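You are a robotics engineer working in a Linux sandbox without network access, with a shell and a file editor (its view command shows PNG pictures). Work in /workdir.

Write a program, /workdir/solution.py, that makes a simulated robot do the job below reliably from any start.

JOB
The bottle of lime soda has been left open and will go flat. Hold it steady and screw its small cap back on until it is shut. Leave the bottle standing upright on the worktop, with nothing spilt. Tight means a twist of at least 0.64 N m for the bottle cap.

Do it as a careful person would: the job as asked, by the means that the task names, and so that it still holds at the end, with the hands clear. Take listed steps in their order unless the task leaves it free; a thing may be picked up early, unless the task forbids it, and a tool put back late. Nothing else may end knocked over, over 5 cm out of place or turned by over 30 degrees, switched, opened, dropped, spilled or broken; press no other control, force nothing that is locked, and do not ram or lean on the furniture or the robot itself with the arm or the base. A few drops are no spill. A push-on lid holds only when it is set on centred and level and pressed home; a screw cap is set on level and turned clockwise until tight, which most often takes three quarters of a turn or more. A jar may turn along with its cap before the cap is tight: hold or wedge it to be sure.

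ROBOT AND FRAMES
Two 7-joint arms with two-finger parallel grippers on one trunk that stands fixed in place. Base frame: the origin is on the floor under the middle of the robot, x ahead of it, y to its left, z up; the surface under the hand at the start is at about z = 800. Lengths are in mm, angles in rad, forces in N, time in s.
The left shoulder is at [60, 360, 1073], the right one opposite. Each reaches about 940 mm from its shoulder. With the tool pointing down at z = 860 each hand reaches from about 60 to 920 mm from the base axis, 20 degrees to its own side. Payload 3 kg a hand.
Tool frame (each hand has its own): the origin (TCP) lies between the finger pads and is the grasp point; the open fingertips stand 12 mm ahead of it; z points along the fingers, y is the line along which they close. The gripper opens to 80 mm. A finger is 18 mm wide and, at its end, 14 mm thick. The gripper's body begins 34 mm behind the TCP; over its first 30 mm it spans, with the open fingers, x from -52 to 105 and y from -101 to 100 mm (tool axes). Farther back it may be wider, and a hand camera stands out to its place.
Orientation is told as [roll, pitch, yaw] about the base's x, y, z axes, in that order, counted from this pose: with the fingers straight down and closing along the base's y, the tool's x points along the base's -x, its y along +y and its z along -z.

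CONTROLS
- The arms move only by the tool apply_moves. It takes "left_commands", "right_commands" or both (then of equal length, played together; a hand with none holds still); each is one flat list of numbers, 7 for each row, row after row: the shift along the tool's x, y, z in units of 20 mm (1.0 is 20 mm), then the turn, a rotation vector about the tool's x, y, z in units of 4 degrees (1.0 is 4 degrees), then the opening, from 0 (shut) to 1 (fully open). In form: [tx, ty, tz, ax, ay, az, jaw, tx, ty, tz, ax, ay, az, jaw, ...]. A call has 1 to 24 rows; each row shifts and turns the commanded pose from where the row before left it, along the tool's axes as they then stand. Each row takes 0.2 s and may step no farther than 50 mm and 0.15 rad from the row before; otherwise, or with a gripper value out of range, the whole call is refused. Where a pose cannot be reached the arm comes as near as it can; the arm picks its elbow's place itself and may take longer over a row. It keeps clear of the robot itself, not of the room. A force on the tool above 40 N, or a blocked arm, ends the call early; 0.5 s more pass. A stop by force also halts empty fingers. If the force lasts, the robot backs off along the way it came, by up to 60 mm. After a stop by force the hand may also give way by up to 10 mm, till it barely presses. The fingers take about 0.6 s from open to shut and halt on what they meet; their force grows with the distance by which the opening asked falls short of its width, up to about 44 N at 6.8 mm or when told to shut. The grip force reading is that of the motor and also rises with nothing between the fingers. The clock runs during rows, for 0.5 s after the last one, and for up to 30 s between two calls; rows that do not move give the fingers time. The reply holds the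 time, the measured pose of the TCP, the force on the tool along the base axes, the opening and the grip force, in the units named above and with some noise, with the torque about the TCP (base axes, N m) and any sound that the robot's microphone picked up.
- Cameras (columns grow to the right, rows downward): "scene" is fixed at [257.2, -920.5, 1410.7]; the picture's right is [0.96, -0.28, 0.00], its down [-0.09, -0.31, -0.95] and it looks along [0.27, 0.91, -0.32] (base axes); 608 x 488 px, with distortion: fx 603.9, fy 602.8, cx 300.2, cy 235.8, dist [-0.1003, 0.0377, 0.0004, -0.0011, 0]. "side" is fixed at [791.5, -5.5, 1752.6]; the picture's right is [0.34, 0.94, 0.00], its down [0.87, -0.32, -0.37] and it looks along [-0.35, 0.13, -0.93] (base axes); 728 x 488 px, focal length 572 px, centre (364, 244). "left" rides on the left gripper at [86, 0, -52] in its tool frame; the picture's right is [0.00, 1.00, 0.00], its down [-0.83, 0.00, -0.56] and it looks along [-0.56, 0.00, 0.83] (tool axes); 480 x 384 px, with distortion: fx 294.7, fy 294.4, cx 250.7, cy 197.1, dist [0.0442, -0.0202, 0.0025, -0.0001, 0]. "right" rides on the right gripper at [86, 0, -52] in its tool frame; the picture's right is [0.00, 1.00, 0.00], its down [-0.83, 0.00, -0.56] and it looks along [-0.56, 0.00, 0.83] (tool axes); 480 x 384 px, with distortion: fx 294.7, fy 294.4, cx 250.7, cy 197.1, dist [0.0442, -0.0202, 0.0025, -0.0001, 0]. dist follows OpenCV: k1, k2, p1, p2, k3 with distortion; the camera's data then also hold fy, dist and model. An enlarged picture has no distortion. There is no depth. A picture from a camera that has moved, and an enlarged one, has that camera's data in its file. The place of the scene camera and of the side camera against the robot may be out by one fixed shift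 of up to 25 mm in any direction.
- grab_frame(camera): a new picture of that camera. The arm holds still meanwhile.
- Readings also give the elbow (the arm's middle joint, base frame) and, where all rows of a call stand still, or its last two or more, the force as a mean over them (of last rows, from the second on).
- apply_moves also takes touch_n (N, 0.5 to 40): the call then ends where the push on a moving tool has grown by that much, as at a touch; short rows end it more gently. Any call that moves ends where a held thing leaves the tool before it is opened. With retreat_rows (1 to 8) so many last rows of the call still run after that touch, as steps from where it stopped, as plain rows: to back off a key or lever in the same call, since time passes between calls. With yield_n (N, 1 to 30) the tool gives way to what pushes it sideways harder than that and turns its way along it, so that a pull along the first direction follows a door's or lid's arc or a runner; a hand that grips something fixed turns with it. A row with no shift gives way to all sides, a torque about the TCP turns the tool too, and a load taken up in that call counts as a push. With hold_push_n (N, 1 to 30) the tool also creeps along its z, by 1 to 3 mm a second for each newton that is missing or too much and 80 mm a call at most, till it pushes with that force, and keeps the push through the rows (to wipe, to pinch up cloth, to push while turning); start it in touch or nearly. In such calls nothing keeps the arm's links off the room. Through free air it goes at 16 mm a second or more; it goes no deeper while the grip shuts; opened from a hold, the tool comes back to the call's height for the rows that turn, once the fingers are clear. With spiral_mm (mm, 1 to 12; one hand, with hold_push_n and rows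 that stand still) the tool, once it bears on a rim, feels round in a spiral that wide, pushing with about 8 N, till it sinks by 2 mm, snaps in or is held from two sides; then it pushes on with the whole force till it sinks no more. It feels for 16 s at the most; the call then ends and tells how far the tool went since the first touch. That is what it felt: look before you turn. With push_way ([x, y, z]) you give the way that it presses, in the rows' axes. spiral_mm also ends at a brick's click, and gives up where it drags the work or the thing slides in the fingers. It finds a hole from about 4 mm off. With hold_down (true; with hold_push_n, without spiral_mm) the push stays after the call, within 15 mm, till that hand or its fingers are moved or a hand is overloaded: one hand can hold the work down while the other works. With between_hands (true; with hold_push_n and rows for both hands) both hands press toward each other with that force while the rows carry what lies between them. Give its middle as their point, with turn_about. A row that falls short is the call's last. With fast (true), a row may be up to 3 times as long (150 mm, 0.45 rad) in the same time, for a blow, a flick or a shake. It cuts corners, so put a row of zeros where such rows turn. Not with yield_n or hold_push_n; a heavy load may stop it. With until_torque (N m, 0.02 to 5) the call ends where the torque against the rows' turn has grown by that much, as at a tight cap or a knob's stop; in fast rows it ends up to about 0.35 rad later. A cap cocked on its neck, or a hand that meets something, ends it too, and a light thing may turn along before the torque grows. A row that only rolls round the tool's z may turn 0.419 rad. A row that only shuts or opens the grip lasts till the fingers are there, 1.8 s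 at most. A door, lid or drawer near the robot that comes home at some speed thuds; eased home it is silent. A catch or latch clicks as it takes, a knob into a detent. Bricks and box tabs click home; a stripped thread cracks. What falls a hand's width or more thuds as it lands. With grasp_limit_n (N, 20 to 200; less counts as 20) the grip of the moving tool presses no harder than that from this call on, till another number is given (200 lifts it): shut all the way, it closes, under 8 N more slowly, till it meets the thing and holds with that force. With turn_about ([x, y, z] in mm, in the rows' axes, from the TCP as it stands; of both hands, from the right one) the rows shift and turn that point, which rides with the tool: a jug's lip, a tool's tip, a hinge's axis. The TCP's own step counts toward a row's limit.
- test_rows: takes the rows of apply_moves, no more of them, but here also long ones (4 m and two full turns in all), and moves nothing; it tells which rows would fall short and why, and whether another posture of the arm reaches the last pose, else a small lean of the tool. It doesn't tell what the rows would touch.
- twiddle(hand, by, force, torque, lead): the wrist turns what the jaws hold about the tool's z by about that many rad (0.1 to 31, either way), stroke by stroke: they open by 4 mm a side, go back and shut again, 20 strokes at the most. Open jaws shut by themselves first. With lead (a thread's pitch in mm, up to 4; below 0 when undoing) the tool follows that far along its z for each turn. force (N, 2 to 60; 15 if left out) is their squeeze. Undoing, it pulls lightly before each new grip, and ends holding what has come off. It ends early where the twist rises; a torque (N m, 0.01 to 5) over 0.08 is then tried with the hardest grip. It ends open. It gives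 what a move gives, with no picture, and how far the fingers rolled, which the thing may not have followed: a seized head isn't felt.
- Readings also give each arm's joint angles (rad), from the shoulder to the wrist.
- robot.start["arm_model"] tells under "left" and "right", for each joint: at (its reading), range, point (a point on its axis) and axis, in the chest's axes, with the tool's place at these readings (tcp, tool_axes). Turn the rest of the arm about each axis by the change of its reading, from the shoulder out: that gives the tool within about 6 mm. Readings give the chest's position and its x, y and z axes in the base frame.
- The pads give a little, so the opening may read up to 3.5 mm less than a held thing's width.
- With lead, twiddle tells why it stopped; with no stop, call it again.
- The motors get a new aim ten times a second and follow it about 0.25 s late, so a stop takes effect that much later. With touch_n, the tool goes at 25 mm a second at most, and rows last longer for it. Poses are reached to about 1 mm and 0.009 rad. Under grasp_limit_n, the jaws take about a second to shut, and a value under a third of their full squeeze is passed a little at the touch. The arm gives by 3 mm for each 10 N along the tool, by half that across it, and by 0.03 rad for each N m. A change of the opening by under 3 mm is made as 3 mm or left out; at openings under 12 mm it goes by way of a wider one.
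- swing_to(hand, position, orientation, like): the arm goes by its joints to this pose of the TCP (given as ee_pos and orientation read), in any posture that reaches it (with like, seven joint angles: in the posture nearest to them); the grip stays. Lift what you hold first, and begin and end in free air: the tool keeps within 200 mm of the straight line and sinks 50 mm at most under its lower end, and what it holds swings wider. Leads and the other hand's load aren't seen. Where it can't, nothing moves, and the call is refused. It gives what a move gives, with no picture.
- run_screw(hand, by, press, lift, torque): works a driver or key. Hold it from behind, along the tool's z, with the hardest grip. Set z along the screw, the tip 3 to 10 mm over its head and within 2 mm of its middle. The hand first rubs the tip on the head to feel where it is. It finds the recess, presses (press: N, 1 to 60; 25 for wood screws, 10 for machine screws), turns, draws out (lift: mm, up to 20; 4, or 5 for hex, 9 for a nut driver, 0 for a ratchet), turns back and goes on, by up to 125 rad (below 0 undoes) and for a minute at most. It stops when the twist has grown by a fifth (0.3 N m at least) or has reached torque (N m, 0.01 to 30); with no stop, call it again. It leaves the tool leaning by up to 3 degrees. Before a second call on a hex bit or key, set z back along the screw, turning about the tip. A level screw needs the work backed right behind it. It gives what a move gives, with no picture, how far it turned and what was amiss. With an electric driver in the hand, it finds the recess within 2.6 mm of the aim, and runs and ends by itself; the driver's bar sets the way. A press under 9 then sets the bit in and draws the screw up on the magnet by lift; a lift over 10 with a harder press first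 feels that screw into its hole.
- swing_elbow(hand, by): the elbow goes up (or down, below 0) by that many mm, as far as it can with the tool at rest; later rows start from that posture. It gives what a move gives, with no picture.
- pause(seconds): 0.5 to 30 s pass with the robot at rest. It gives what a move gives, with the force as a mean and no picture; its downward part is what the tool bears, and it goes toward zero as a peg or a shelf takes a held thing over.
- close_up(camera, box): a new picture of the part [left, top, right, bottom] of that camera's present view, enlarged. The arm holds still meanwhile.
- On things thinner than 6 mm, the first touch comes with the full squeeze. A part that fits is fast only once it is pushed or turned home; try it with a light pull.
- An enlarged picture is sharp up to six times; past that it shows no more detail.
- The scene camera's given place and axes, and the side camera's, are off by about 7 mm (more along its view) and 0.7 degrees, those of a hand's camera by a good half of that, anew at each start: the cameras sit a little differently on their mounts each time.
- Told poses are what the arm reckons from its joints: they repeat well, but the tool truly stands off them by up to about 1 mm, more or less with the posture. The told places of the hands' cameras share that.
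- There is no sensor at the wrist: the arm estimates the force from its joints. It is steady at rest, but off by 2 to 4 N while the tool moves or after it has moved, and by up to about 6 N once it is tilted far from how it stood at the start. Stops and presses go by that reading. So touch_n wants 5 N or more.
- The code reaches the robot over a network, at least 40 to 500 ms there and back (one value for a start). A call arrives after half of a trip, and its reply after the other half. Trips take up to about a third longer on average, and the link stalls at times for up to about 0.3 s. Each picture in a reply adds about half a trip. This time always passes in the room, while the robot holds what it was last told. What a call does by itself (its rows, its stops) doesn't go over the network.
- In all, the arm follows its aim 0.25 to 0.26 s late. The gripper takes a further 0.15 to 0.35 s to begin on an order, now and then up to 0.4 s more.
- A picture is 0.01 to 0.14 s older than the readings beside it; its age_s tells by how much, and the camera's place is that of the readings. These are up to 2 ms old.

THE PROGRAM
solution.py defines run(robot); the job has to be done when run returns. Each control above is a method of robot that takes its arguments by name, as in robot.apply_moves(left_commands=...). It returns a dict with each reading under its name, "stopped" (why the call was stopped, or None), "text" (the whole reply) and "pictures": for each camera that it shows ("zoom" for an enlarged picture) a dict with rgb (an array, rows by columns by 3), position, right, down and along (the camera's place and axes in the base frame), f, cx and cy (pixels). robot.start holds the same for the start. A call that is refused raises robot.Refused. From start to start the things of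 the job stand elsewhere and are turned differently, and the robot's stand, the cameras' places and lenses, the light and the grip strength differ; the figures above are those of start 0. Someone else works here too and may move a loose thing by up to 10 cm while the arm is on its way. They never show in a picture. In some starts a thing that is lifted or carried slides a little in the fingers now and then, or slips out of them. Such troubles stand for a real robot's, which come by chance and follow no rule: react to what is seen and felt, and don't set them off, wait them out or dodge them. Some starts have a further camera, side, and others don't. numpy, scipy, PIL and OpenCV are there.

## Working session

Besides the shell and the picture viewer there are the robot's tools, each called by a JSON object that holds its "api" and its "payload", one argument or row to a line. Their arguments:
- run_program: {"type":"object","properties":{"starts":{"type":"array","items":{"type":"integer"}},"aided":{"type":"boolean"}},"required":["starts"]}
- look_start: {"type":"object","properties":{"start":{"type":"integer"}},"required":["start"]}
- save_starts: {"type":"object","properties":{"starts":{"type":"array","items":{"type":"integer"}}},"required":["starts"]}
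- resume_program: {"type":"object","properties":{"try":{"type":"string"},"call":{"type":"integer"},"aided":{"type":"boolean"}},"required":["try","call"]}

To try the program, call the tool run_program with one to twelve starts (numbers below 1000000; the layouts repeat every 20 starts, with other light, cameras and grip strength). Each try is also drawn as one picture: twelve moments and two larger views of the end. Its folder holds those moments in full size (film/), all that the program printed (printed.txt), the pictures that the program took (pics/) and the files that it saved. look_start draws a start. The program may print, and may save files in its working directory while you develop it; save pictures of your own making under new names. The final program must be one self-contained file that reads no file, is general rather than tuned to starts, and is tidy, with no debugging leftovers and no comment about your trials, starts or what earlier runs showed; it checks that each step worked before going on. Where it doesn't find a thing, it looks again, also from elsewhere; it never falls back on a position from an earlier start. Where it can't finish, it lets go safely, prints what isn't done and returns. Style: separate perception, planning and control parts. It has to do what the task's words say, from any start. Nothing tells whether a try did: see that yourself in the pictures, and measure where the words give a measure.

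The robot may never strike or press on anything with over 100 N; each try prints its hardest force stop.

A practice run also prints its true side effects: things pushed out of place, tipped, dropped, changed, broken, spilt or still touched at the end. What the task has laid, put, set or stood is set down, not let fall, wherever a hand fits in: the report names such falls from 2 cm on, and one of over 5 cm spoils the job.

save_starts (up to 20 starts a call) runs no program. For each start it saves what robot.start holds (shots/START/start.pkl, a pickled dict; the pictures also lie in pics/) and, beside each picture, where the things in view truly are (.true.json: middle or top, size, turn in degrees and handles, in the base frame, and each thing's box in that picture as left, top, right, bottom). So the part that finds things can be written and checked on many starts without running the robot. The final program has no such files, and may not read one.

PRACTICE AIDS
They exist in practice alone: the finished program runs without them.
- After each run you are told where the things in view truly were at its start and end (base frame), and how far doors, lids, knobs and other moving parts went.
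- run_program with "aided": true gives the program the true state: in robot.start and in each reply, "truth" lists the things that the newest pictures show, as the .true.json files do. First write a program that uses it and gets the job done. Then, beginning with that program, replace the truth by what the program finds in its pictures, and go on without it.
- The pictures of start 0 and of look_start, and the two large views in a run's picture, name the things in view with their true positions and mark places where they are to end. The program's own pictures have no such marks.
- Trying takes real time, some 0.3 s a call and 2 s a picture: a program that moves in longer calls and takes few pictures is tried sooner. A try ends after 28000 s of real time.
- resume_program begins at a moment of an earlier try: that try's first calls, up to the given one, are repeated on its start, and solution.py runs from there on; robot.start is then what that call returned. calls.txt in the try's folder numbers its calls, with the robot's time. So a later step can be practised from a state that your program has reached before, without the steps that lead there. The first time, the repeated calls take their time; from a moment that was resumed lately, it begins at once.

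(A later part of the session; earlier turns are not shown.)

{"api": "run_program", "payload": {
  "starts": [41,42,43,44,45,46,47,48,49,50]
}}

```text
start 41: the program ran to its end; ended at 284 s after 226 calls; force stops 0; side effects: none; picture: runs/034_start41/film.png
truly, at the start (base frame, mm): bottle of lime soda middle [695.0, 121.0, 907.0], turned 148.0 degrees; glass mug middle [816.0, 216.0, 847.0], turned 118.0 degrees
truly, at the end (base frame, mm): bottle of lime soda middle [649.0, 102.0, 907.0], turned 140.0 degrees; bottle cap middle [649.0, 102.0, 1010.0], turned 115.0 degrees; glass mug middle [816.0, 216.0, 847.0], turned 118.0 degrees
truly, parts that move: kitchen scale tare button slides from 0 (shut) to 2 (open) mm: -0 at the start, -0 to -0 on the way, -0 at the end; kettle switch turns from 0 (shut) to 14 (open) degrees: 0 at the start, 0 to 0 on the way, 0 at the end; electric kettle lid turns from 0 (shut) to 82 (open) degrees: -0 at the start, -0 to -0 on the way, -0 at the end; top drawer slides from 0 (shut) to 360 (open) mm: 0 at the start, 0 to 0 on the way, 0 at the end; middle drawer slides from 0 (shut) to 360 (open) mm: 0 at the start, 0 to 0 on the way, 0 at the end
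The cap is down its thread and bore a twist of 0.82 N m.
Done: the cap is tight and the bottle stands upright.

start 42: the program ran to its end; ended at 240 s after 173 calls; force stops 0; side effects: none; picture: runs/034_start42/film.png
truly, at the start (base frame, mm): bottle of lime soda middle [670.0, 70.0, 907.0], turned 48.0 degrees; bottle cap middle [680.0, -130.0, 808.0], turned 0.0 degrees
truly, at the end (base frame, mm): bottle of lime soda middle [669.0, 71.0, 907.0], turned 49.0 degrees; bottle cap middle [669.0, 71.0, 1010.0], turned 116.0 degrees; glass mug middle [816.0, 166.0, 847.0], turned 118.0 degrees
truly, parts that move: kitchen scale tare button slides from 0 (shut) to 2 (open) mm: -0 at the start, -0 to -0 on the way, -0 at the end; kettle switch turns from 0 (shut) to 14 (open) degrees: 0 at the start, 0 to 0 on the way, 0 at the end; electric kettle lid turns from 0 (shut) to 82 (open) degrees: -0 at the start, -0 to -0 on the way, -0 at the end; top drawer slides from 0 (shut) to 360 (open) mm: 0 at the start, 0 to 0 on the way, 0 at the end; middle drawer slides from 0 (shut) to 360 (open) mm: 0 at the start, 0 to 0 on the way, 0 at the end
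The cap is down its thread and bore a twist of 0.83 N m.
Done: the cap is tight and the bottle stands upright.

start 43: the program ran to its end; ended at 350 s after 228 calls; force stops 0; side effects: none; picture: runs/034_start43/film.png
truly, at the start (base frame, mm): bottle of lime soda middle [611.0, -67.0, 907.0], turned -18.0 degrees
truly, at the end (base frame, mm): bottle of lime soda middle [629.0, 62.0, 907.0], turned -14.0 degrees; bottle cap middle [629.0, 62.0, 1010.0], turned 145.0 degrees
truly, parts that move: top drawer slides from 0 (shut) to 360 (open) mm: 0 at the start, 0 to 0 on the way, 0 at the end; kettle switch turns from 0 (shut) to 14 (open) degrees: 0 at the start, 0 to 0 on the way, 0 at the end; kitchen scale tare button slides from 0 (shut) to 2 (open) mm: -0 at the start, -0 to -0 on the way, -0 at the end; electric kettle lid turns from 0 (shut) to 82 (open) degrees: -0 at the start, -0 to -0 on the way, -0 at the end; middle drawer slides from 0 (shut) to 360 (open) mm: 0 at the start, 0 to 0 on the way, 0 at the end
The cap is down its thread and bore a twist of 0.81 N m.
Done: the cap is tight and the bottle stands upright.

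start 44: the program ran to its end; ended at 199 s after 173 calls; force stops 0; side effects: none; picture: runs/034_start44/film.png
truly, at the start (base frame, mm): bottle of lime soda middle [628.0, 44.0, 907.0], turned 44.0 degrees
truly, at the end (base frame, mm): bottle of lime soda middle [628.0, 44.0, 907.0], turned 45.0 degrees; bottle cap middle [628.0, 44.0, 1010.0], turned 145.0 degrees
truly, parts that move: kitchen scale tare button slides from 0 (shut) to 2 (open) mm: -0 at the start, -0 to -0 on the way, -0 at the end; top drawer slides from 0 (shut) to 360 (open) mm: 0 at the start, 0 to 0 on the way, 0 at the end; kettle switch turns from 0 (shut) to 14 (open) degrees: 0 at the start, 0 to 0 on the way, 0 at the end; electric kettle lid turns from 0 (shut) to 82 (open) degrees: -0 at the start, -0 to -0 on the way, -0 at the end; middle drawer slides from 0 (shut) to 360 (open) mm: 0 at the start, 0 to 0 on the way, 0 at the end
The cap is down its thread and bore a twist of 0.81 N m.
Done: the cap is tight and the bottle stands upright.

start 45: the program ran to its end; ended at 211 s after 165 calls; force stops 0; side effects: none; picture: runs/034_start45/film.png
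truly, at the start (base frame, mm): bottle of lime soda middle [582.0, 60.0, 907.0], turned 5.0 degrees; bottle cap middle [730.0, -80.0, 808.0], turned 0.0 degrees; glass mug middle [866.0, 216.0, 847.0], turned 118.0 degrees
truly, at the end (base frame, mm): bottle of lime soda middle [581.0, 61.0, 907.0], turned 4.0 degrees; bottle cap middle [581.0, 61.0, 1010.0], turned 120.0 degrees
truly, parts that move: kitchen scale tare button slides from 0 (shut) to 2 (open) mm: -0 at the start, -0 to -0 on the way, -0 at the end; kettle switch turns from 0 (shut) to 14 (open) degrees: 0 at the start, 0 to 0 on the way, 0 at the end; electric kettle lid turns from 0 (shut) to 82 (open) degrees: -0 at the start, -0 to -0 on the way, -0 at the end; top drawer slides from 0 (shut) to 360 (open) mm: 0 at the start, 0 to 0 on the way, 0 at the end; middle drawer slides from 0 (shut) to 360 (open) mm: 0 at the start, 0 to 0 on the way, 0 at the end
The cap is down its thread and bore a twist of 0.82 N m.
Done: the cap is tight and the bottle stands upright.

start 46: the program ran to its end; ended at 283 s after 246 calls; force stops 0; side effects: none; picture: runs/034_start46/film.png
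truly, at the start (base frame, mm): bottle of lime soda middle [917.0, 135.0, 907.0], turned 179.0 degrees
truly, at the end (base frame, mm): bottle of lime soda middle [629.0, 120.0, 907.0], turned 131.0 degrees; bottle cap middle [629.0, 120.0, 1010.0], turned 130.0 degrees
truly, parts that move: kitchen scale tare button slides from 0 (shut) to 2 (open) mm: -0 at the start, -0 to -0 on the way, -0 at the end; kettle switch turns from 0 (shut) to 14 (open) degrees: 0 at the start, 0 to 0 on the way, 0 at the end; electric kettle lid turns from 0 (shut) to 82 (open) degrees: -0 at the start, -0 to -0 on the way, -0 at the end; dial turns from 0 (shut) to 355 (open) degrees: 0 at the start, 0 to 0 on the way, 0 at the end; top drawer slides from 0 (shut) to 360 (open) mm: 0 at the start, 0 to 0 on the way, 0 at the end; middle drawer slides from 0 (shut) to 360 (open) mm: 0 at the start, 0 to 0 on the way, 0 at the end
The cap is down its thread and bore a twist of 0.80 N m.
Done: the cap is tight and the bottle stands upright.

start 47: the program ran to its end; ended at 281 s after 230 calls; force stops 0; side effects: none; picture: runs/034_start47/film.png
truly, at the start (base frame, mm): bottle of lime soda middle [639.0, 160.0, 907.0], turned -74.0 degrees; glass mug middle [866.0, 166.0, 847.0], turned 118.0 degrees
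truly, at the end (base frame, mm): bottle of lime soda middle [630.0, 100.0, 907.0], turned -81.0 degrees; bottle cap middle [630.0, 100.0, 1010.0], turned 117.0 degrees
truly, parts that move: kitchen scale tare button slides from 0 (shut) to 2 (open) mm: -0 at the start, -0 to -0 on the way, -0 at the end; kettle switch turns from 0 (shut) to 14 (open) degrees: 0 at the start, 0 to 0 on the way, 0 at the end; electric kettle lid turns from 0 (shut) to 82 (open) degrees: -0 at the start, -0 to -0 on the way, -0 at the end; top drawer slides from 0 (shut) to 360 (open) mm: 0 at the start, 0 to 0 on the way, 0 at the end; middle drawer slides from 0 (shut) to 360 (open) mm: 0 at the start, 0 to 0 on the way, 0 at the end
The cap is down its thread and bore a twist of 0.82 N m.
Done: the cap is tight and the bottle stands upright.

start 48: the program ran to its end; ended at 220 s after 192 calls; force stops 0; side effects: none; picture: runs/034_start48/film.png
truly, at the start (base frame, mm): bottle of lime soda middle [601.0, 177.0, 907.0], turned 29.0 degrees; bottle cap middle [730.0, -80.0, 808.0], turned 0.0 degrees
truly, at the end (base frame, mm): bottle of lime soda middle [600.0, 177.0, 907.0], turned 26.0 degrees; bottle cap middle [600.0, 177.0, 1010.0], turned 125.0 degrees
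truly, parts that move: kitchen scale tare button slides from 0 (shut) to 2 (open) mm: -0 at the start, -0 to -0 on the way, -0 at the end; kettle switch turns from 0 (shut) to 14 (open) degrees: 0 at the start, 0 to 0 on the way, 0 at the end; top drawer slides from 0 (shut) to 360 (open) mm: 0 at the start, 0 to 0 on the way, 0 at the end; middle drawer slides from 0 (shut) to 360 (open) mm: 0 at the start, 0 to 0 on the way, 0 at the end
The cap is down its thread and bore a twist of 0.80 N m.
Done: the cap is tight and the bottle stands upright.

start 49: the program ran to its end; ended at 257 s after 202 calls; force stops 0; side effects: none; picture: runs/034_start49/film.png
truly, at the start (base frame, mm): bottle of lime soda middle [577.0, 159.0, 907.0], turned -161.0 degrees; bottle cap middle [730.0, -80.0, 808.0], turned 0.0 degrees
truly, at the end (base frame, mm): bottle of lime soda middle [577.0, 158.0, 907.0], turned -157.0 degrees; bottle cap middle [577.0, 158.0, 1010.0], turned 120.0 degrees
truly, parts that move: kitchen scale tare button slides from 0 (shut) to 2 (open) mm: -0 at the start, -0 to -0 on the way, -0 at the end; kettle switch turns from 0 (shut) to 14 (open) degrees: 0 at the start, 0 to 0 on the way, 0 at the end; top drawer slides from 0 (shut) to 360 (open) mm: 0 at the start, 0 to 0 on the way, 0 at the end; middle drawer slides from 0 (shut) to 360 (open) mm: 0 at the start, 0 to 0 on the way, 0 at the end
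The cap is down its thread and bore a twist of 0.80 N m.
Done: the cap is tight and the bottle stands upright.

start 50: the program ran to its end; ended at 334 s after 209 calls; force stops 0; side effects: none; picture: runs/034_start50/film.png
truly, at the start (base frame, mm): bottle of lime soda middle [642.0, 165.0, 907.0], turned -12.0 degrees; bottle cap middle [680.0, -80.0, 808.0], turned 0.0 degrees
truly, at the end (base frame, mm): bottle of lime soda middle [590.0, 160.0, 907.0], turned -16.0 degrees; bottle cap middle [590.0, 160.0, 1010.0], turned 123.0 degrees
truly, parts that move: kitchen scale tare button slides from 0 (shut) to 2 (open) mm: -0 at the start, -0 to -0 on the way, -0 at the end; kettle switch turns from 0 (shut) to 14 (open) degrees: 0 at the start, 0 to 0 on the way, 0 at the end; electric kettle lid turns from 0 (shut) to 82 (open) degrees: -0 at the start, -0 to -0 on the way, -0 at the end; top drawer slides from 0 (shut) to 360 (open) mm: 0 at the start, 0 to 0 on the way, 0 at the end; middle drawer slides from 0 (shut) to 360 (open) mm: 0 at the start, 0 to 0 on the way, 0 at the end
The cap is down its thread and bore a twist of 0.79 N m.
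Done: the cap is tight and the bottle stands upright.
```

View /workdir/runs/034_start46/film.png

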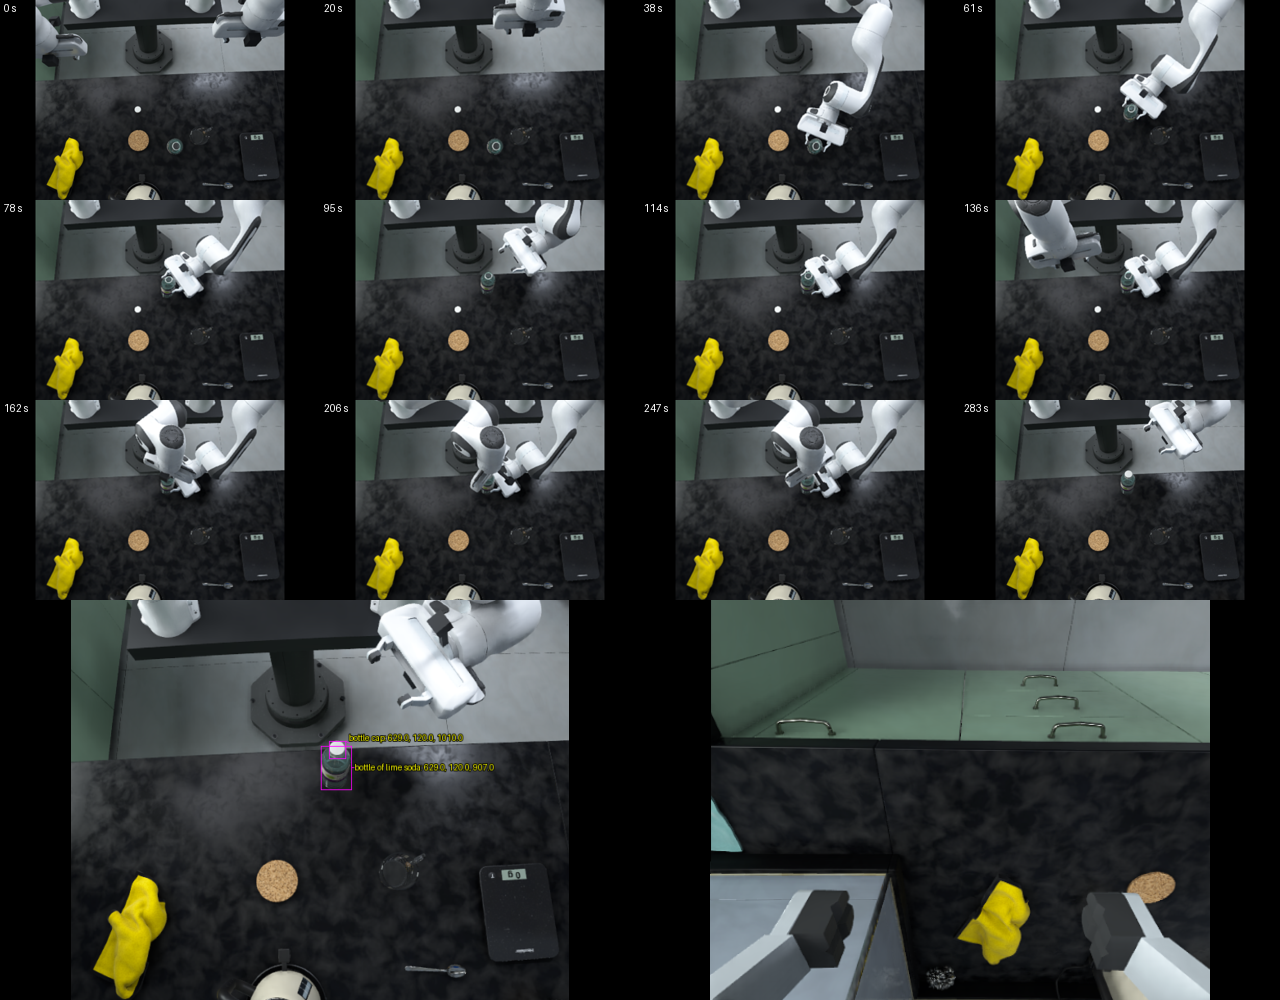

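```bash
cd /workdir; ls runs/034_start46 runs/034_start46/film; tail -25 runs/034_start49/calls.txt | cut -c1-220; grep -il "thud\|crack\|click" runs/034_*/calls.txt
```

```text
runs/034_start46:
calls.txt
film
film.png
pics
printed.txt
solution.py

runs/034_start46/film:
00_0s.png
01_20s.png
02_38s.png
03_61s.png
04_78s.png
05_95s.png
06_114s.png
07_136s.png
08_162s.png
09_206s.png
10_247s.png
11_283s.png
178 220.3 s apply_moves
179 221.2 s apply_moves
180 222.2 s apply_moves
181 224.2 s apply_moves
182 225.1 s apply_moves
183 227.0 s apply_moves
184 227.9 s apply_moves
185 233.4 s apply_moves
186 235.2 s apply_moves
187 236.4 s pause
188 236.6 s close_up
189 238.8 s apply_moves
190 239.7 s apply_moves
191 241.5 s apply_moves
192 244.8 s swing_to
193 246.1 s apply_moves
194 247.0 s apply_moves
195 248.3 s apply_moves
196 249.5 s pause
197 249.7 s close_up
198 251.4 s apply_moves
199 252.6 s pause
200 252.8 s close_up
201 255.5 s apply_moves
202 257.4 s apply_moves
```

{"api": "run_program", "payload": {
  "starts": [51,52,53,54,55,56,57,58,59,60]
}}

```text
start 51: the program ran to its end; ended at 242 s after 208 calls; force stops 0; side effects: none; picture: runs/035_start51/film.png
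truly, at the start (base frame, mm): bottle of lime soda middle [655.0, 157.0, 907.0], turned 71.0 degrees
truly, at the end (base frame, mm): bottle of lime soda middle [629.0, 141.0, 907.0], turned 73.0 degrees; bottle cap middle [629.0, 141.0, 1010.0], turned 121.0 degrees
truly, parts that move: kitchen scale tare button slides from 0 (shut) to 2 (open) mm: -0 at the start, -0 to -0 on the way, -0 at the end; kettle switch turns from 0 (shut) to 14 (open) degrees: 0 at the start, 0 to 0 on the way, 0 at the end; electric kettle lid turns from 0 (shut) to 82 (open) degrees: -0 at the start, -0 to -0 on the way, -0 at the end; top drawer slides from 0 (shut) to 360 (open) mm: 0 at the start, 0 to 0 on the way, 0 at the end; middle drawer slides from 0 (shut) to 360 (open) mm: 0 at the start, 0 to 0 on the way, 0 at the end
The cap is down its thread and bore a twist of 0.81 N m.
Done: the cap is tight and the bottle stands upright.

start 52: the program ran to its end; ended at 865 s after 668 calls; force stops 0; side effects: none; picture: runs/035_start52/film.png
truly, at the start (base frame, mm): bottle of lime soda middle [761.0, 122.0, 907.0], turned -121.0 degrees; bottle cap middle [730.0, -30.0, 808.0], turned 0.0 degrees; glass mug middle [866.0, 266.0, 847.0], turned 118.0 degrees
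truly, at the end (base frame, mm): bottle of lime soda middle [629.0, 123.0, 907.0], turned -168.0 degrees; bottle cap middle [629.0, 123.0, 1010.0], turned -89.0 degrees
truly, parts that move: kitchen scale tare button slides from 0 (shut) to 2 (open) mm: -0 at the start, -0 to -0 on the way, -0 at the end; kettle switch turns from 0 (shut) to 14 (open) degrees: 0 at the start, 0 to 0 on the way, 0 at the end; electric kettle lid turns from 0 (shut) to 82 (open) degrees: -0 at the start, -0 to -0 on the way, -0 at the end; top drawer slides from 0 (shut) to 360 (open) mm: 0 at the start, 0 to 0 on the way, 0 at the end; middle drawer slides from 0 (shut) to 360 (open) mm: 0 at the start, 0 to 0 on the way, 0 at the end
Setback: the right hand was stopped in row 9 (right hand): the held thing left the tool; the commanded pose is now the measured one.
Setback: the right hand was stopped in row 5 (right hand): the held thing left the tool; the commanded pose is now the measured one.
Setback: the right hand was stopped in row 5 (right hand): the held thing left the tool; the commanded pose is now the measured one.
The cap is down its thread and bore a twist of 0.80 N m.
Done: the cap is tight and the bottle stands upright.

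start 53: the program ran to its end; ended at 633 s after 558 calls; force stops 0; side effects: none; picture: runs/035_start53/film.png
truly, at the start (base frame, mm): bottle of lime soda middle [722.0, 54.0, 907.0], turned -151.0 degrees
truly, at the end (base frame, mm): bottle of lime soda middle [647.0, 26.0, 907.0], turned -165.0 degrees; bottle cap middle [647.0, 26.0, 1010.0], turned -71.0 degrees
truly, parts that move: kitchen scale tare button slides from 0 (shut) to 2 (open) mm: -0 at the start, -0 to -0 on the way, -0 at the end; kettle switch turns from 0 (shut) to 14 (open) degrees: 0 at the start, 0 to 0 on the way, 0 at the end; top drawer slides from 0 (shut) to 360 (open) mm: 0 at the start, 0 to 0 on the way, 0 at the end; electric kettle lid turns from 0 (shut) to 82 (open) degrees: -0 at the start, -0 to -0 on the way, -0 at the end; middle drawer slides from 0 (shut) to 360 (open) mm: 0 at the start, 0 to 0 on the way, 0 at the end
Setback: the right hand was stopped in row 10 (right hand): the held thing left the tool; the commanded pose is now the measured one.
Setback: the right hand was stopped in row 10 (right hand): the held thing left the tool; the commanded pose is now the measured one.
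The cap is down its thread and bore a twist of 0.80 N m.
Done: the cap is tight and the bottle stands upright.

start 54: the program ran to its end; ended at 299 s after 241 calls; force stops 0; side effects: none; picture: runs/035_start54/film.png
truly, at the start (base frame, mm): bottle of lime soda middle [658.0, 300.0, 907.0], turned 51.0 degrees; bottle cap middle [730.0, -30.0, 808.0], turned 0.0 degrees
truly, at the end (base frame, mm): bottle of lime soda middle [629.0, 122.0, 907.0], turned 41.0 degrees; bottle cap middle [629.0, 122.0, 1010.0], turned 137.0 degrees
truly, parts that move: kitchen scale tare button slides from 0 (shut) to 2 (open) mm: -0 at the start, -0 to -0 on the way, -0 at the end; kettle switch turns from 0 (shut) to 14 (open) degrees: 0 at the start, 0 to 0 on the way, 0 at the end; top drawer slides from 0 (shut) to 360 (open) mm: 0 at the start, 0 to 0 on the way, 0 at the end; electric kettle lid turns from 0 (shut) to 82 (open) degrees: -0 at the start, -0 to -0 on the way, -0 at the end; middle drawer slides from 0 (shut) to 360 (open) mm: 0 at the start, 0 to 0 on the way, 0 at the end
The cap is down its thread and bore a twist of 0.79 N m.
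Done: the cap is tight and the bottle stands upright.

start 55: the program ran to its end; ended at 232 s after 194 calls; force stops 0; side effects: none; picture: runs/035_start55/film.png
truly, at the start (base frame, mm): bottle of lime soda middle [550.0, 110.0, 907.0], turned -171.0 degrees; bottle cap middle [680.0, -80.0, 808.0], turned 0.0 degrees; coaster middle [830.0, -80.0, 803.0], turned 10.0 degrees
truly, at the end (base frame, mm): bottle of lime soda middle [549.0, 111.0, 907.0], turned 177.0 degrees; bottle cap middle [549.0, 111.0, 1010.0], turned 122.0 degrees
truly, parts that move: kitchen scale tare button slides from 0 (shut) to 2 (open) mm: -0 at the start, -0 to -0 on the way, -0 at the end; kettle switch turns from 0 (shut) to 14 (open) degrees: 0 at the start, 0 to 0 on the way, 0 at the end; electric kettle lid turns from 0 (shut) to 82 (open) degrees: -0 at the start, -0 to -0 on the way, -0 at the end; top drawer slides from 0 (shut) to 360 (open) mm: 0 at the start, 0 to 0 on the way, 0 at the end; middle drawer slides from 0 (shut) to 360 (open) mm: 0 at the start, 0 to 0 on the way, 0 at the end
The cap is down its thread and bore a twist of 0.80 N m.
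Done: the cap is tight and the bottle stands upright.

start 56: the program ran to its end; ended at 342 s after 259 calls; force stops 0; side effects: none; picture: runs/035_start56/film.png
truly, at the start (base frame, mm): bottle of lime soda middle [795.0, 25.0, 907.0], turned 142.0 degrees; glass mug middle [816.0, 216.0, 847.0], turned 118.0 degrees; bottle cap middle [680.0, -80.0, 808.0], turned 0.0 degrees
truly, at the end (base frame, mm): bottle of lime soda middle [649.0, 101.0, 907.0], turned 140.0 degrees; bottle cap middle [649.0, 101.0, 1010.0], turned 112.0 degrees; glass mug middle [816.0, 216.0, 847.0], turned 118.0 degrees
truly, parts that move: kitchen scale tare button slides from 0 (shut) to 2 (open) mm: -0 at the start, -0 to -0 on the way, -0 at the end; kettle switch turns from 0 (shut) to 14 (open) degrees: 0 at the start, 0 to 0 on the way, 0 at the end; electric kettle lid turns from 0 (shut) to 82 (open) degrees: -0 at the start, -0 to -0 on the way, -0 at the end; dial turns from 0 (shut) to 355 (open) degrees: 0 at the start, 0 to 0 on the way, 0 at the end; top drawer slides from 0 (shut) to 360 (open) mm: 0 at the start, 0 to 0 on the way, 0 at the end; middle drawer slides from 0 (shut) to 360 (open) mm: 0 at the start, 0 to 0 on the way, 0 at the end
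The cap is down its thread and bore a twist of 0.79 N m.
Done: the cap is tight and the bottle stands upright.

start 57: the program ran to its end; ended at 402 s after 304 calls; force stops 0; side effects: none; picture: runs/035_start57/film.png
truly, at the start (base frame, mm): bottle of lime soda middle [752.0, -170.0, 907.0], turned -102.0 degrees
truly, at the end (base frame, mm): bottle of lime soda middle [629.0, 60.0, 907.0], turned -74.0 degrees; bottle cap middle [629.0, 60.0, 1010.0], turned 137.0 degrees
truly, parts that move: top drawer slides from 0 (shut) to 360 (open) mm: 0 at the start, 0 to 0 on the way, 0 at the end; kettle switch turns from 0 (shut) to 14 (open) degrees: 0 at the start, 0 to 0 on the way, 0 at the end; electric kettle lid turns from 0 (shut) to 82 (open) degrees: -0 at the start, -0 to -0 on the way, -0 at the end; kitchen scale tare button slides from 0 (shut) to 2 (open) mm: -0 at the start, -0 to -0 on the way, -0 at the end; middle drawer slides from 0 (shut) to 360 (open) mm: 0 at the start, 0 to 0 on the way, 0 at the end
The cap is down its thread and bore a twist of 0.82 N m.
Done: the cap is tight and the bottle stands upright.

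start 58: the program ran to its end; ended at 369 s after 294 calls; force stops 0; side effects: none; picture: runs/035_start58/film.png
truly, at the start (base frame, mm): bottle of lime soda middle [773.0, -219.0, 907.0], turned -159.0 degrees
truly, at the end (base frame, mm): bottle of lime soda middle [649.0, 19.0, 907.0], turned -136.0 degrees; bottle cap middle [649.0, 19.0, 1010.0], turned 145.0 degrees
truly, parts that move: top drawer slides from 0 (shut) to 360 (open) mm: 0 at the start, 0 to 0 on the way, 0 at the end; kettle switch turns from 0 (shut) to 14 (open) degrees: 0 at the start, 0 to 0 on the way, 0 at the end; kitchen scale tare button slides from 0 (shut) to 2 (open) mm: -0 at the start, -0 to -0 on the way, -0 at the end; middle drawer slides from 0 (shut) to 360 (open) mm: 0 at the start, 0 to 0 on the way, 0 at the end
The cap is down its thread and bore a twist of 0.80 N m.
Done: the cap is tight and the bottle stands upright.

start 59: the program ran to its end; ended at 217 s after 181 calls; force stops 0; side effects: none; picture: runs/035_start59/film.png
truly, at the start (base frame, mm): bottle of lime soda middle [596.0, 120.0, 907.0], turned -65.0 degrees; bottle cap middle [730.0, -30.0, 808.0], turned 0.0 degrees
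truly, at the end (base frame, mm): bottle of lime soda middle [596.0, 121.0, 907.0], turned -80.0 degrees; bottle cap middle [596.0, 121.0, 1010.0], turned 118.0 degrees
truly, parts that move: kitchen scale tare button slides from 0 (shut) to 2 (open) mm: -0 at the start, -0 to -0 on the way, -0 at the end; kettle switch turns from 0 (shut) to 14 (open) degrees: 0 at the start, 0 to 0 on the way, 0 at the end; electric kettle lid turns from 0 (shut) to 82 (open) degrees: -0 at the start, -0 to -0 on the way, -0 at the end; top drawer slides from 0 (shut) to 360 (open) mm: 0 at the start, 0 to 0 on the way, 0 at the end; middle drawer slides from 0 (shut) to 360 (open) mm: 0 at the start, 0 to 0 on the way, 0 at the end
The cap is down its thread and bore a twist of 0.81 N m.
Done: the cap is tight and the bottle stands upright.

start 60: the program ran to its end; ended at 217 s after 179 calls; force stops 0; side effects: none; picture: runs/035_start60/film.png
truly, at the start (base frame, mm): bottle of lime soda middle [578.0, 144.0, 907.0], turned -95.0 degrees; bottle cap middle [730.0, -80.0, 808.0], turned 0.0 degrees
truly, at the end (base frame, mm): bottle of lime soda middle [577.0, 145.0, 907.0], turned -98.0 degrees; bottle cap middle [577.0, 145.0, 1010.0], turned 121.0 degrees
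truly, parts that move: kitchen scale tare button slides from 0 (shut) to 2 (open) mm: -0 at the start, -0 to -0 on the way, -0 at the end; kettle switch turns from 0 (shut) to 14 (open) degrees: 0 at the start, 0 to 0 on the way, 0 at the end; electric kettle lid turns from 0 (shut) to 82 (open) degrees: -0 at the start, -0 to -0 on the way, -0 at the end; top drawer slides from 0 (shut) to 360 (open) mm: 0 at the start, 0 to 0 on the way, 0 at the end; middle drawer slides from 0 (shut) to 360 (open) mm: 0 at the start, 0 to 0 on the way, 0 at the end
The cap is down its thread and bore a twist of 0.83 N m.
Done: the cap is tight and the bottle stands upright.
```

View /workdir/runs/035_start52/film.png

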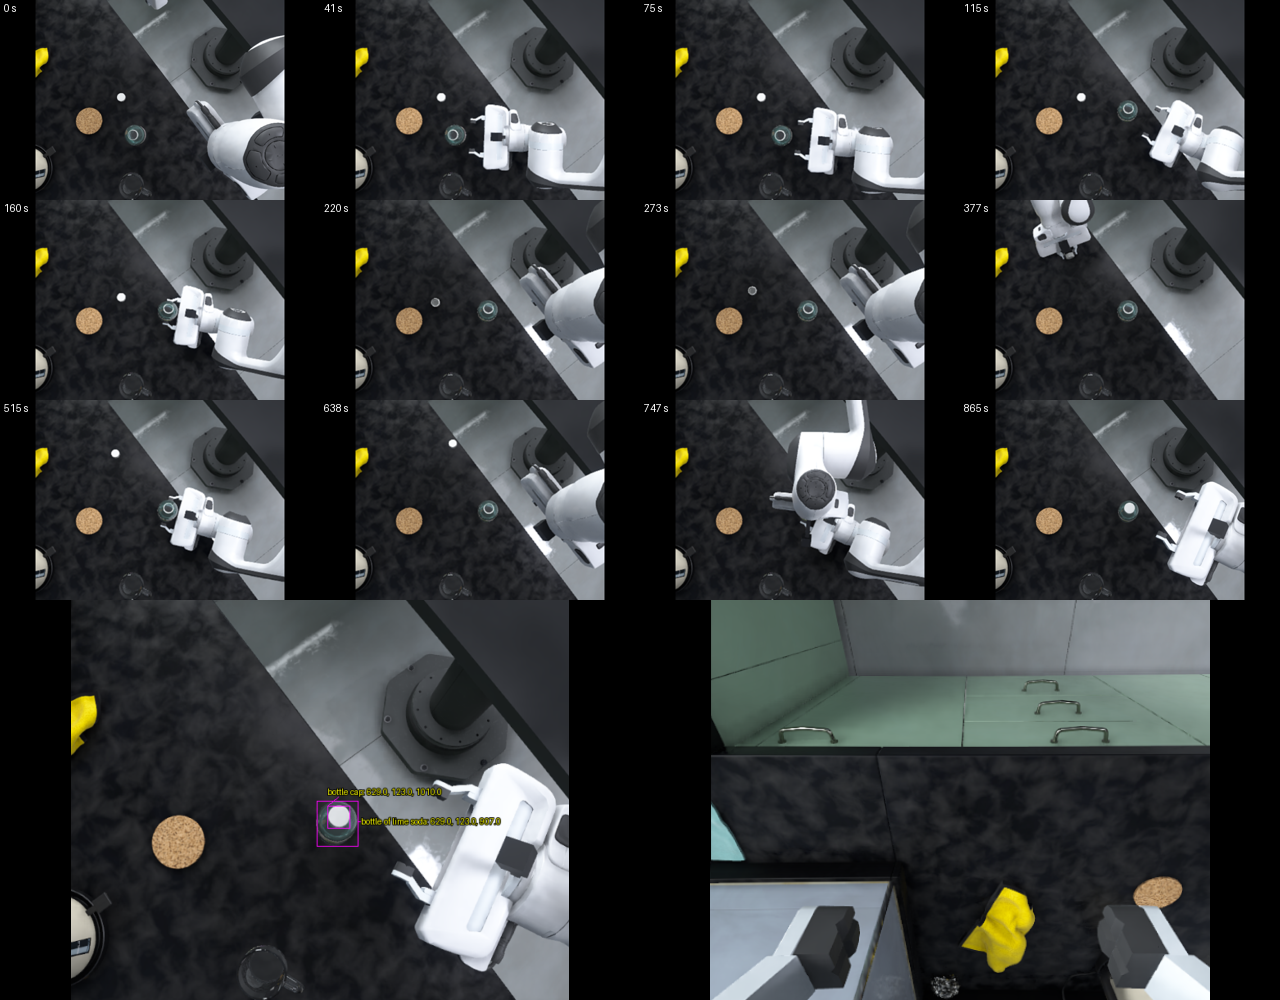

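View /workdir/runs/035_start53/film.png

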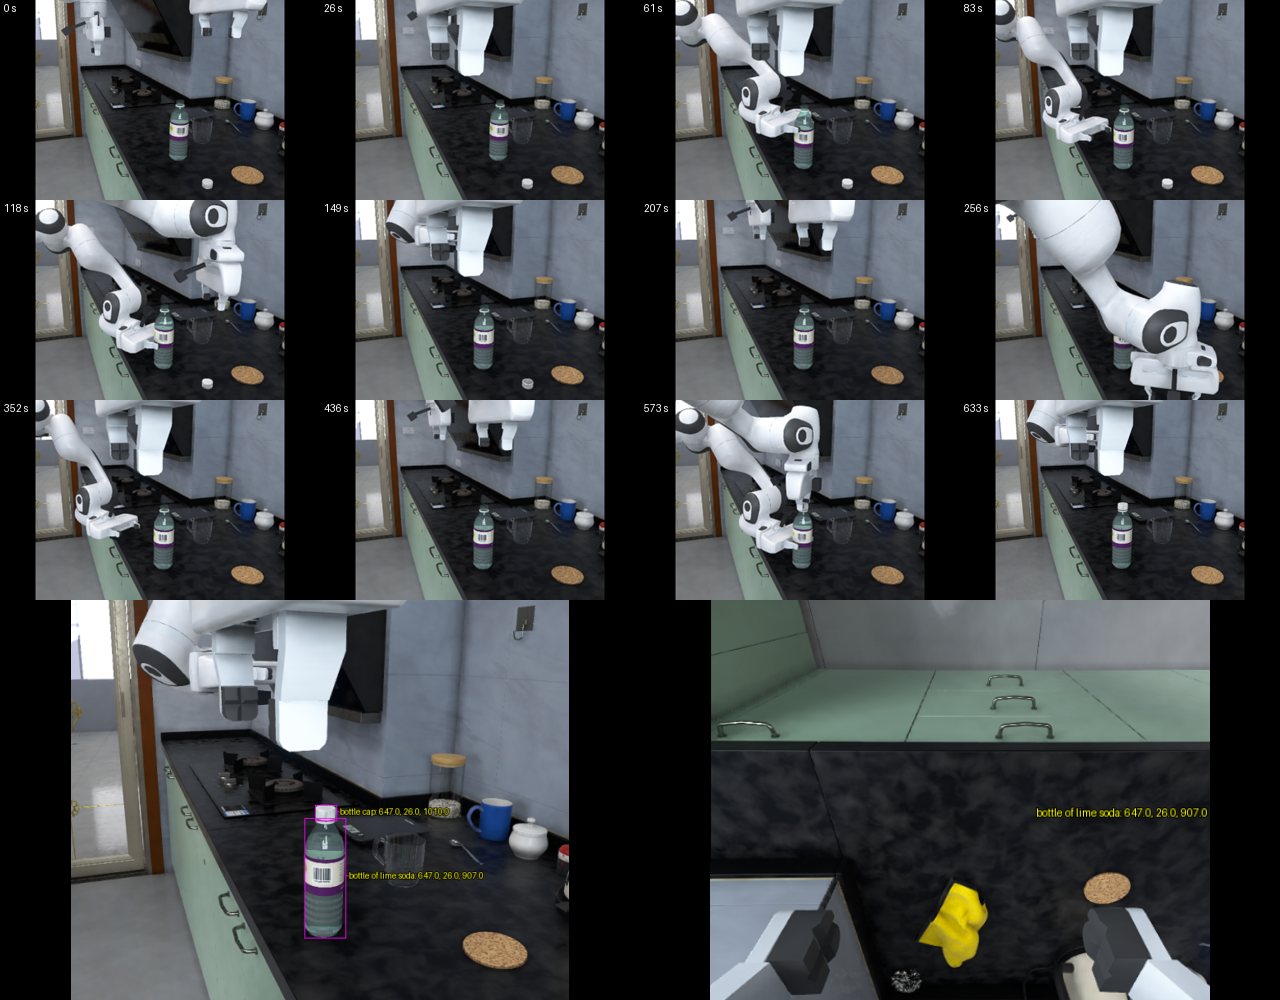

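{"api": "run_program", "payload": {
  "starts": [1003,2106,3209,4312,5415,6518,7601,8704,9807,10910,12013,13116]
}}

```text
start 1003: the program ran to its end; ended at 272 s after 223 calls; force stops 0; side effects: none; picture: runs/036_start1003/film.png
truly, at the start (base frame, mm): bottle of lime soda middle [611.0, -67.0, 907.0], turned -18.0 degrees; glass mug middle [866.0, 216.0, 847.0], turned 118.0 degrees
truly, at the end (base frame, mm): bottle of lime soda middle [629.0, 60.0, 907.0], turned -14.0 degrees; bottle cap middle [629.0, 60.0, 1010.0], turned 140.0 degrees
truly, parts that move: top drawer slides from 0 (shut) to 360 (open) mm: 0 at the start, 0 to 0 on the way, 0 at the end; kettle switch turns from 0 (shut) to 14 (open) degrees: 0 at the start, 0 to 0 on the way, 0 at the end; kitchen scale tare button slides from 0 (shut) to 2 (open) mm: -0 at the start, -0 to -0 on the way, -0 at the end; middle drawer slides from 0 (shut) to 360 (open) mm: 0 at the start, 0 to 0 on the way, 0 at the end
The cap is down its thread and bore a twist of 0.80 N m.
Done: the cap is tight and the bottle stands upright.

start 2106: the program ran to its end; ended at 455 s after 327 calls; force stops 0; side effects: none; picture: runs/036_start2106/film.png
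truly, at the start (base frame, mm): bottle of lime soda middle [917.0, 135.0, 907.0], turned 179.0 degrees
truly, at the end (base frame, mm): bottle of lime soda middle [629.0, 121.0, 907.0], turned 133.0 degrees; bottle cap middle [629.0, 121.0, 1010.0], turned 115.0 degrees
truly, parts that move: kitchen scale tare button slides from 0 (shut) to 2 (open) mm: -0 at the start, -0 to -0 on the way, -0 at the end; kettle switch turns from 0 (shut) to 14 (open) degrees: 0 at the start, 0 to 0 on the way, 0 at the end; electric kettle lid turns from 0 (shut) to 82 (open) degrees: -0 at the start, -0 to -0 on the way, -0 at the end; dial turns from 0 (shut) to 355 (open) degrees: 0 at the start, 0 to 0 on the way, 0 at the end; top drawer slides from 0 (shut) to 360 (open) mm: 0 at the start, 0 to 0 on the way, 0 at the end; middle drawer slides from 0 (shut) to 360 (open) mm: 0 at the start, 0 to 0 on the way, 0 at the end
Setback: the right hand was stopped in row 5 (right hand): the held thing left the tool; the commanded pose is now the measured one.
The cap is down its thread and bore a twist of 0.81 N m.
Done: the cap is tight and the bottle stands upright.

start 3209: the program ran to its end; ended at 250 s after 192 calls; force stops 0; side effects: none; picture: runs/036_start3209/film.png
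truly, at the start (base frame, mm): bottle of lime soda middle [577.0, 159.0, 907.0], turned -161.0 degrees; bottle cap middle [730.0, -80.0, 808.0], turned 0.0 degrees; glass mug middle [866.0, 216.0, 847.0], turned 118.0 degrees
truly, at the end (base frame, mm): bottle of lime soda middle [578.0, 160.0, 907.0], turned -158.0 degrees; bottle cap middle [578.0, 160.0, 1010.0], turned 125.0 degrees
truly, parts that move: kitchen scale tare button slides from 0 (shut) to 2 (open) mm: -0 at the start, -0 to -0 on the way, -0 at the end; kettle switch turns from 0 (shut) to 14 (open) degrees: 0 at the start, 0 to 0 on the way, 0 at the end; top drawer slides from 0 (shut) to 360 (open) mm: 0 at the start, 0 to 0 on the way, 0 at the end; middle drawer slides from 0 (shut) to 360 (open) mm: 0 at the start, 0 to 0 on the way, 0 at the end
The cap is down its thread and bore a twist of 0.81 N m.
Done: the cap is tight and the bottle stands upright.

start 4312: the program ran to its end; ended at 368 s after 244 calls; force stops 0; side effects: none; picture: runs/036_start4312/film.png
truly, at the start (base frame, mm): bottle of lime soda middle [761.0, 122.0, 907.0], turned -121.0 degrees; bottle cap middle [730.0, -30.0, 808.0], turned 0.0 degrees
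truly, at the end (base frame, mm): bottle of lime soda middle [629.0, 120.0, 907.0], turned -139.0 degrees; bottle cap middle [629.0, 120.0, 1010.0], turned 130.0 degrees
truly, parts that move: kitchen scale tare button slides from 0 (shut) to 2 (open) mm: -0 at the start, -0 to -0 on the way, -0 at the end; kettle switch turns from 0 (shut) to 14 (open) degrees: 0 at the start, 0 to 0 on the way, 0 at the end; electric kettle lid turns from 0 (shut) to 82 (open) degrees: -0 at the start, -0 to -0 on the way, -0 at the end; top drawer slides from 0 (shut) to 360 (open) mm: 0 at the start, 0 to 0 on the way, 0 at the end; middle drawer slides from 0 (shut) to 360 (open) mm: 0 at the start, 0 to 0 on the way, 0 at the end
The cap is down its thread and bore a twist of 0.80 N m.
Done: the cap is tight and the bottle stands upright.

start 5415: the program ran to its end; ended at 410 s after 335 calls; force stops 0; side effects: none; picture: runs/036_start5415/film.png
truly, at the start (base frame, mm): bottle of lime soda middle [550.0, 110.0, 907.0], turned -171.0 degrees; bottle cap middle [680.0, -80.0, 808.0], turned 0.0 degrees
truly, at the end (base frame, mm): bottle of lime soda middle [550.0, 113.0, 907.0], turned 178.0 degrees; bottle cap middle [550.0, 113.0, 1010.0], turned 117.0 degrees
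truly, parts that move: kitchen scale tare button slides from 0 (shut) to 2 (open) mm: -0 at the start, -0 to -0 on the way, -0 at the end; kettle switch turns from 0 (shut) to 14 (open) degrees: 0 at the start, 0 to 0 on the way, 0 at the end; electric kettle lid turns from 0 (shut) to 82 (open) degrees: -0 at the start, -0 to -0 on the way, -0 at the end; top drawer slides from 0 (shut) to 360 (open) mm: 0 at the start, 0 to 0 on the way, 0 at the end; middle drawer slides from 0 (shut) to 360 (open) mm: 0 at the start, 0 to 0 on the way, 0 at the end
Setback: the right hand was stopped in row 5 (right hand): the held thing left the tool; the commanded pose is now the measured one.
Setback: the right hand was stopped in row 4 (right hand): the held thing left the tool; the commanded pose is now the measured one.
The cap is down its thread and bore a twist of 0.81 N m.
Done: the cap is tight and the bottle stands upright.

start 6518: the program ran to its end; ended at 116 s after 120 calls; force stops 0; side effects: soda bottle is still touched; picture: runs/036_start6518/film.png
truly, at the start (base frame, mm): bottle of lime soda middle [773.0, -219.0, 907.0], turned -159.0 degrees; glass mug middle [866.0, 166.0, 847.0], turned 118.0 degrees; bottle cap middle [730.0, -130.0, 808.0], turned 0.0 degrees
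truly, at the end (base frame, mm): bottle of lime soda middle [753.0, -227.0, 907.0], turned -152.0 degrees; bottle cap middle [730.0, -130.0, 808.0], turned 0.0 degrees; coaster middle [880.0, -130.0, 803.0], turned 10.0 degrees; top drawer middle [745.0, -330.0, 636.0], slid to 0.0 (shut 0.0, open 360.0); kettle switch middle [1048.0, -114.0, 838.0], turned to 0.0 degrees (shut 0.0, open 14.0); glass mug middle [866.0, 166.0, 847.0], turned 118.0 degrees; kettle middle [1143.0, -142.0, 914.0], turned -120.0 degrees; electric kettle lid middle [1158.0, -118.0, 1015.0], turned to -0.0 degrees (shut 0.0, open 82.0); kettle base middle [1159.0, -114.0, 811.0], turned -120.0 degrees
truly, parts that move: top drawer slides from 0 (shut) to 360 (open) mm: 0 at the start, 0 to 0 on the way, 0 at the end; kettle switch turns from 0 (shut) to 14 (open) degrees: 0 at the start, 0 to 0 on the way, 0 at the end; electric kettle lid turns from 0 (shut) to 82 (open) degrees: -0 at the start, -0 to -0 on the way, -0 at the end
Impasse: a finger doesn't come free of the bottle.
Not done: the hands are not clear, for a finger doesn't come free of the bottle.
Not done: the cap is not screwed on tight.

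start 7601: the program ran to its end; ended at 310 s after 222 calls; force stops 0; side effects: none; picture: runs/036_start7601/film.png
truly, at the start (base frame, mm): bottle of lime soda middle [695.0, 121.0, 907.0], turned 148.0 degrees; bottle cap middle [680.0, -80.0, 808.0], turned 0.0 degrees
truly, at the end (base frame, mm): bottle of lime soda middle [648.0, 81.0, 907.0], turned 139.0 degrees; bottle cap middle [648.0, 81.0, 1010.0], turned 176.0 degrees; glass mug middle [816.0, 216.0, 847.0], turned 118.0 degrees
truly, parts that move: kitchen scale tare button slides from 0 (shut) to 2 (open) mm: -0 at the start, -0 to -0 on the way, -0 at the end; kettle switch turns from 0 (shut) to 14 (open) degrees: 0 at the start, 0 to 0 on the way, 0 at the end; top drawer slides from 0 (shut) to 360 (open) mm: 0 at the start, 0 to 0 on the way, 0 at the end; electric kettle lid turns from 0 (shut) to 82 (open) degrees: -0 at the start, -0 to -0 on the way, -0 at the end; middle drawer slides from 0 (shut) to 360 (open) mm: 0 at the start, 0 to 0 on the way, 0 at the end
The cap is down its thread and bore a twist of 0.80 N m.
Done: the cap is tight and the bottle stands upright.

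start 8704: the program ran to its end; ended at 258 s after 171 calls; force stops 0; side effects: none; picture: runs/036_start8704/film.png
truly, at the start (base frame, mm): bottle of lime soda middle [628.0, 44.0, 907.0], turned 44.0 degrees; bottle cap middle [730.0, -80.0, 808.0], turned 0.0 degrees
truly, at the end (base frame, mm): bottle of lime soda middle [627.0, 45.0, 907.0], turned 44.0 degrees; bottle cap middle [627.0, 45.0, 1010.0], turned 146.0 degrees
truly, parts that move: kitchen scale tare button slides from 0 (shut) to 2 (open) mm: -0 at the start, -0 to -0 on the way, -0 at the end; top drawer slides from 0 (shut) to 360 (open) mm: 0 at the start, 0 to 0 on the way, 0 at the end; kettle switch turns from 0 (shut) to 14 (open) degrees: 0 at the start, 0 to 0 on the way, 0 at the end; electric kettle lid turns from 0 (shut) to 82 (open) degrees: -0 at the start, -0 to -0 on the way, -0 at the end; middle drawer slides from 0 (shut) to 360 (open) mm: 0 at the start, 0 to 0 on the way, 0 at the end
The cap is down its thread and bore a twist of 0.82 N m.
Done: the cap is tight and the bottle stands upright.

start 9807: the program ran to its end; ended at 264 s after 200 calls; force stops 0; side effects: none; picture: runs/036_start9807/film.png
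truly, at the start (base frame, mm): bottle of lime soda middle [639.0, 160.0, 907.0], turned -74.0 degrees; bottle cap middle [730.0, -130.0, 808.0], turned 0.0 degrees
truly, at the end (base frame, mm): bottle of lime soda middle [622.0, 137.0, 907.0], turned -86.0 degrees; bottle cap middle [622.0, 137.0, 1010.0], turned 133.0 degrees
truly, parts that move: kitchen scale tare button slides from 0 (shut) to 2 (open) mm: -0 at the start, -0 to -0 on the way, -0 at the end; kettle switch turns from 0 (shut) to 14 (open) degrees: 0 at the start, 0 to 0 on the way, 0 at the end; electric kettle lid turns from 0 (shut) to 82 (open) degrees: -0 at the start, -0 to -0 on the way, -0 at the end; top drawer slides from 0 (shut) to 360 (open) mm: 0 at the start, 0 to 0 on the way, 0 at the end; middle drawer slides from 0 (shut) to 360 (open) mm: 0 at the start, 0 to 0 on the way, 0 at the end
Setback: the cap is not surely tight.
Impasse: a finger doesn't come free of the bottle.
Not done: the cap is not screwed on tight.

start 10910: the program ran to its end; ended at 1792 s after 1543 calls; force stops 0; side effects: none; picture: runs/036_start10910/film.png
truly, at the start (base frame, mm): bottle of lime soda middle [642.0, 165.0, 907.0], turned -12.0 degrees
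truly, at the end (base frame, mm): bottle of lime soda middle [583.0, 168.0, 907.0], turned -27.0 degrees
truly, parts that move: kitchen scale tare button slides from 0 (shut) to 2 (open) mm: -0 at the start, -0 to -0 on the way, -0 at the end; kettle switch turns from 0 (shut) to 14 (open) degrees: 0 at the start, 0 to 0 on the way, 0 at the end; electric kettle lid turns from 0 (shut) to 82 (open) degrees: -0 at the start, -0 to -0 on the way, -0 at the end; top drawer slides from 0 (shut) to 360 (open) mm: 0 at the start, 0 to 0 on the way, 0 at the end
Setback: the cap doesn't lie where it did.
Setback: the cap doesn't lie where it did.
Setback: the cap doesn't lie where it did.
Setback: the cap doesn't lie where it did.
Setback: the cap doesn't lie where it did.
Setback: the cap doesn't lie where it did.
Setback: the cap doesn't lie where it did.
Setback: the cap doesn't lie where it did.
Setback: the cap doesn't lie where it did.
Setback: the cap doesn't lie where it did.
Setback: the cap doesn't lie where it did.
Setback: the cap doesn't lie where it did.
Setback: the cap doesn't lie where it did.
Setback: the cap doesn't lie where it did.
Setback: the cap doesn't lie where it did.
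Setback: the cap doesn't lie where it did.
Setback: the cap doesn't lie where it did.
Setback: the cap doesn't lie where it did.
Setback: the cap doesn't lie where it did.
Setback: the cap doesn't lie where it did.
Not done: the cap is not screwed on tight.

start 12013: the program ran to its end; ended at 256 s after 211 calls; force stops 0; side effects: none; picture: runs/036_start12013/film.png
truly, at the start (base frame, mm): bottle of lime soda middle [722.0, 54.0, 907.0], turned -151.0 degrees; bottle cap middle [730.0, -130.0, 808.0], turned 0.0 degrees
truly, at the end (base frame, mm): bottle of lime soda middle [650.0, 21.0, 907.0], turned -166.0 degrees; bottle cap middle [650.0, 21.0, 1010.0], turned 147.0 degrees
truly, parts that move: kitchen scale tare button slides from 0 (shut) to 2 (open) mm: -0 at the start, -0 to -0 on the way, -0 at the end; kettle switch turns from 0 (shut) to 14 (open) degrees: 0 at the start, 0 to 0 on the way, 0 at the end; top drawer slides from 0 (shut) to 360 (open) mm: 0 at the start, 0 to 0 on the way, 0 at the end; middle drawer slides from 0 (shut) to 360 (open) mm: 0 at the start, 0 to 0 on the way, 0 at the end
The cap is down its thread and bore a twist of 0.82 N m.
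Done: the cap is tight and the bottle stands upright.

start 13116: the program ran to its end; ended at 384 s after 320 calls; force stops 0; side effects: none; picture: runs/036_start13116/film.png
truly, at the start (base frame, mm): bottle of lime soda middle [795.0, 25.0, 907.0], turned 142.0 degrees; bottle cap middle [680.0, -80.0, 808.0], turned 0.0 degrees
truly, at the end (base frame, mm): bottle of lime soda middle [667.0, 80.0, 907.0], turned 130.0 degrees; bottle cap middle [667.0, 80.0, 1010.0], turned 62.0 degrees; glass mug middle [816.0, 216.0, 847.0], turned 118.0 degrees
truly, parts that move: kitchen scale tare button slides from 0 (shut) to 2 (open) mm: -0 at the start, -0 to -0 on the way, -0 at the end; kettle switch turns from 0 (shut) to 14 (open) degrees: 0 at the start, 0 to 0 on the way, 0 at the end; electric kettle lid turns from 0 (shut) to 82 (open) degrees: -0 at the start, -0 to -0 on the way, -0 at the end; dial turns from 0 (shut) to 355 (open) degrees: 0 at the start, 0 to 0 on the way, 0 at the end; top drawer slides from 0 (shut) to 360 (open) mm: 0 at the start, 0 to 0 on the way, 0 at the end; middle drawer slides from 0 (shut) to 360 (open) mm: 0 at the start, 0 to 0 on the way, 0 at the end
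Setback: the right hand was stopped in row 7 (right hand): the held thing left the tool; the commanded pose is now the measured one.
The cap is down its thread and bore a twist of 0.80 N m.
Done: the cap is tight and the bottle stands upright.
```

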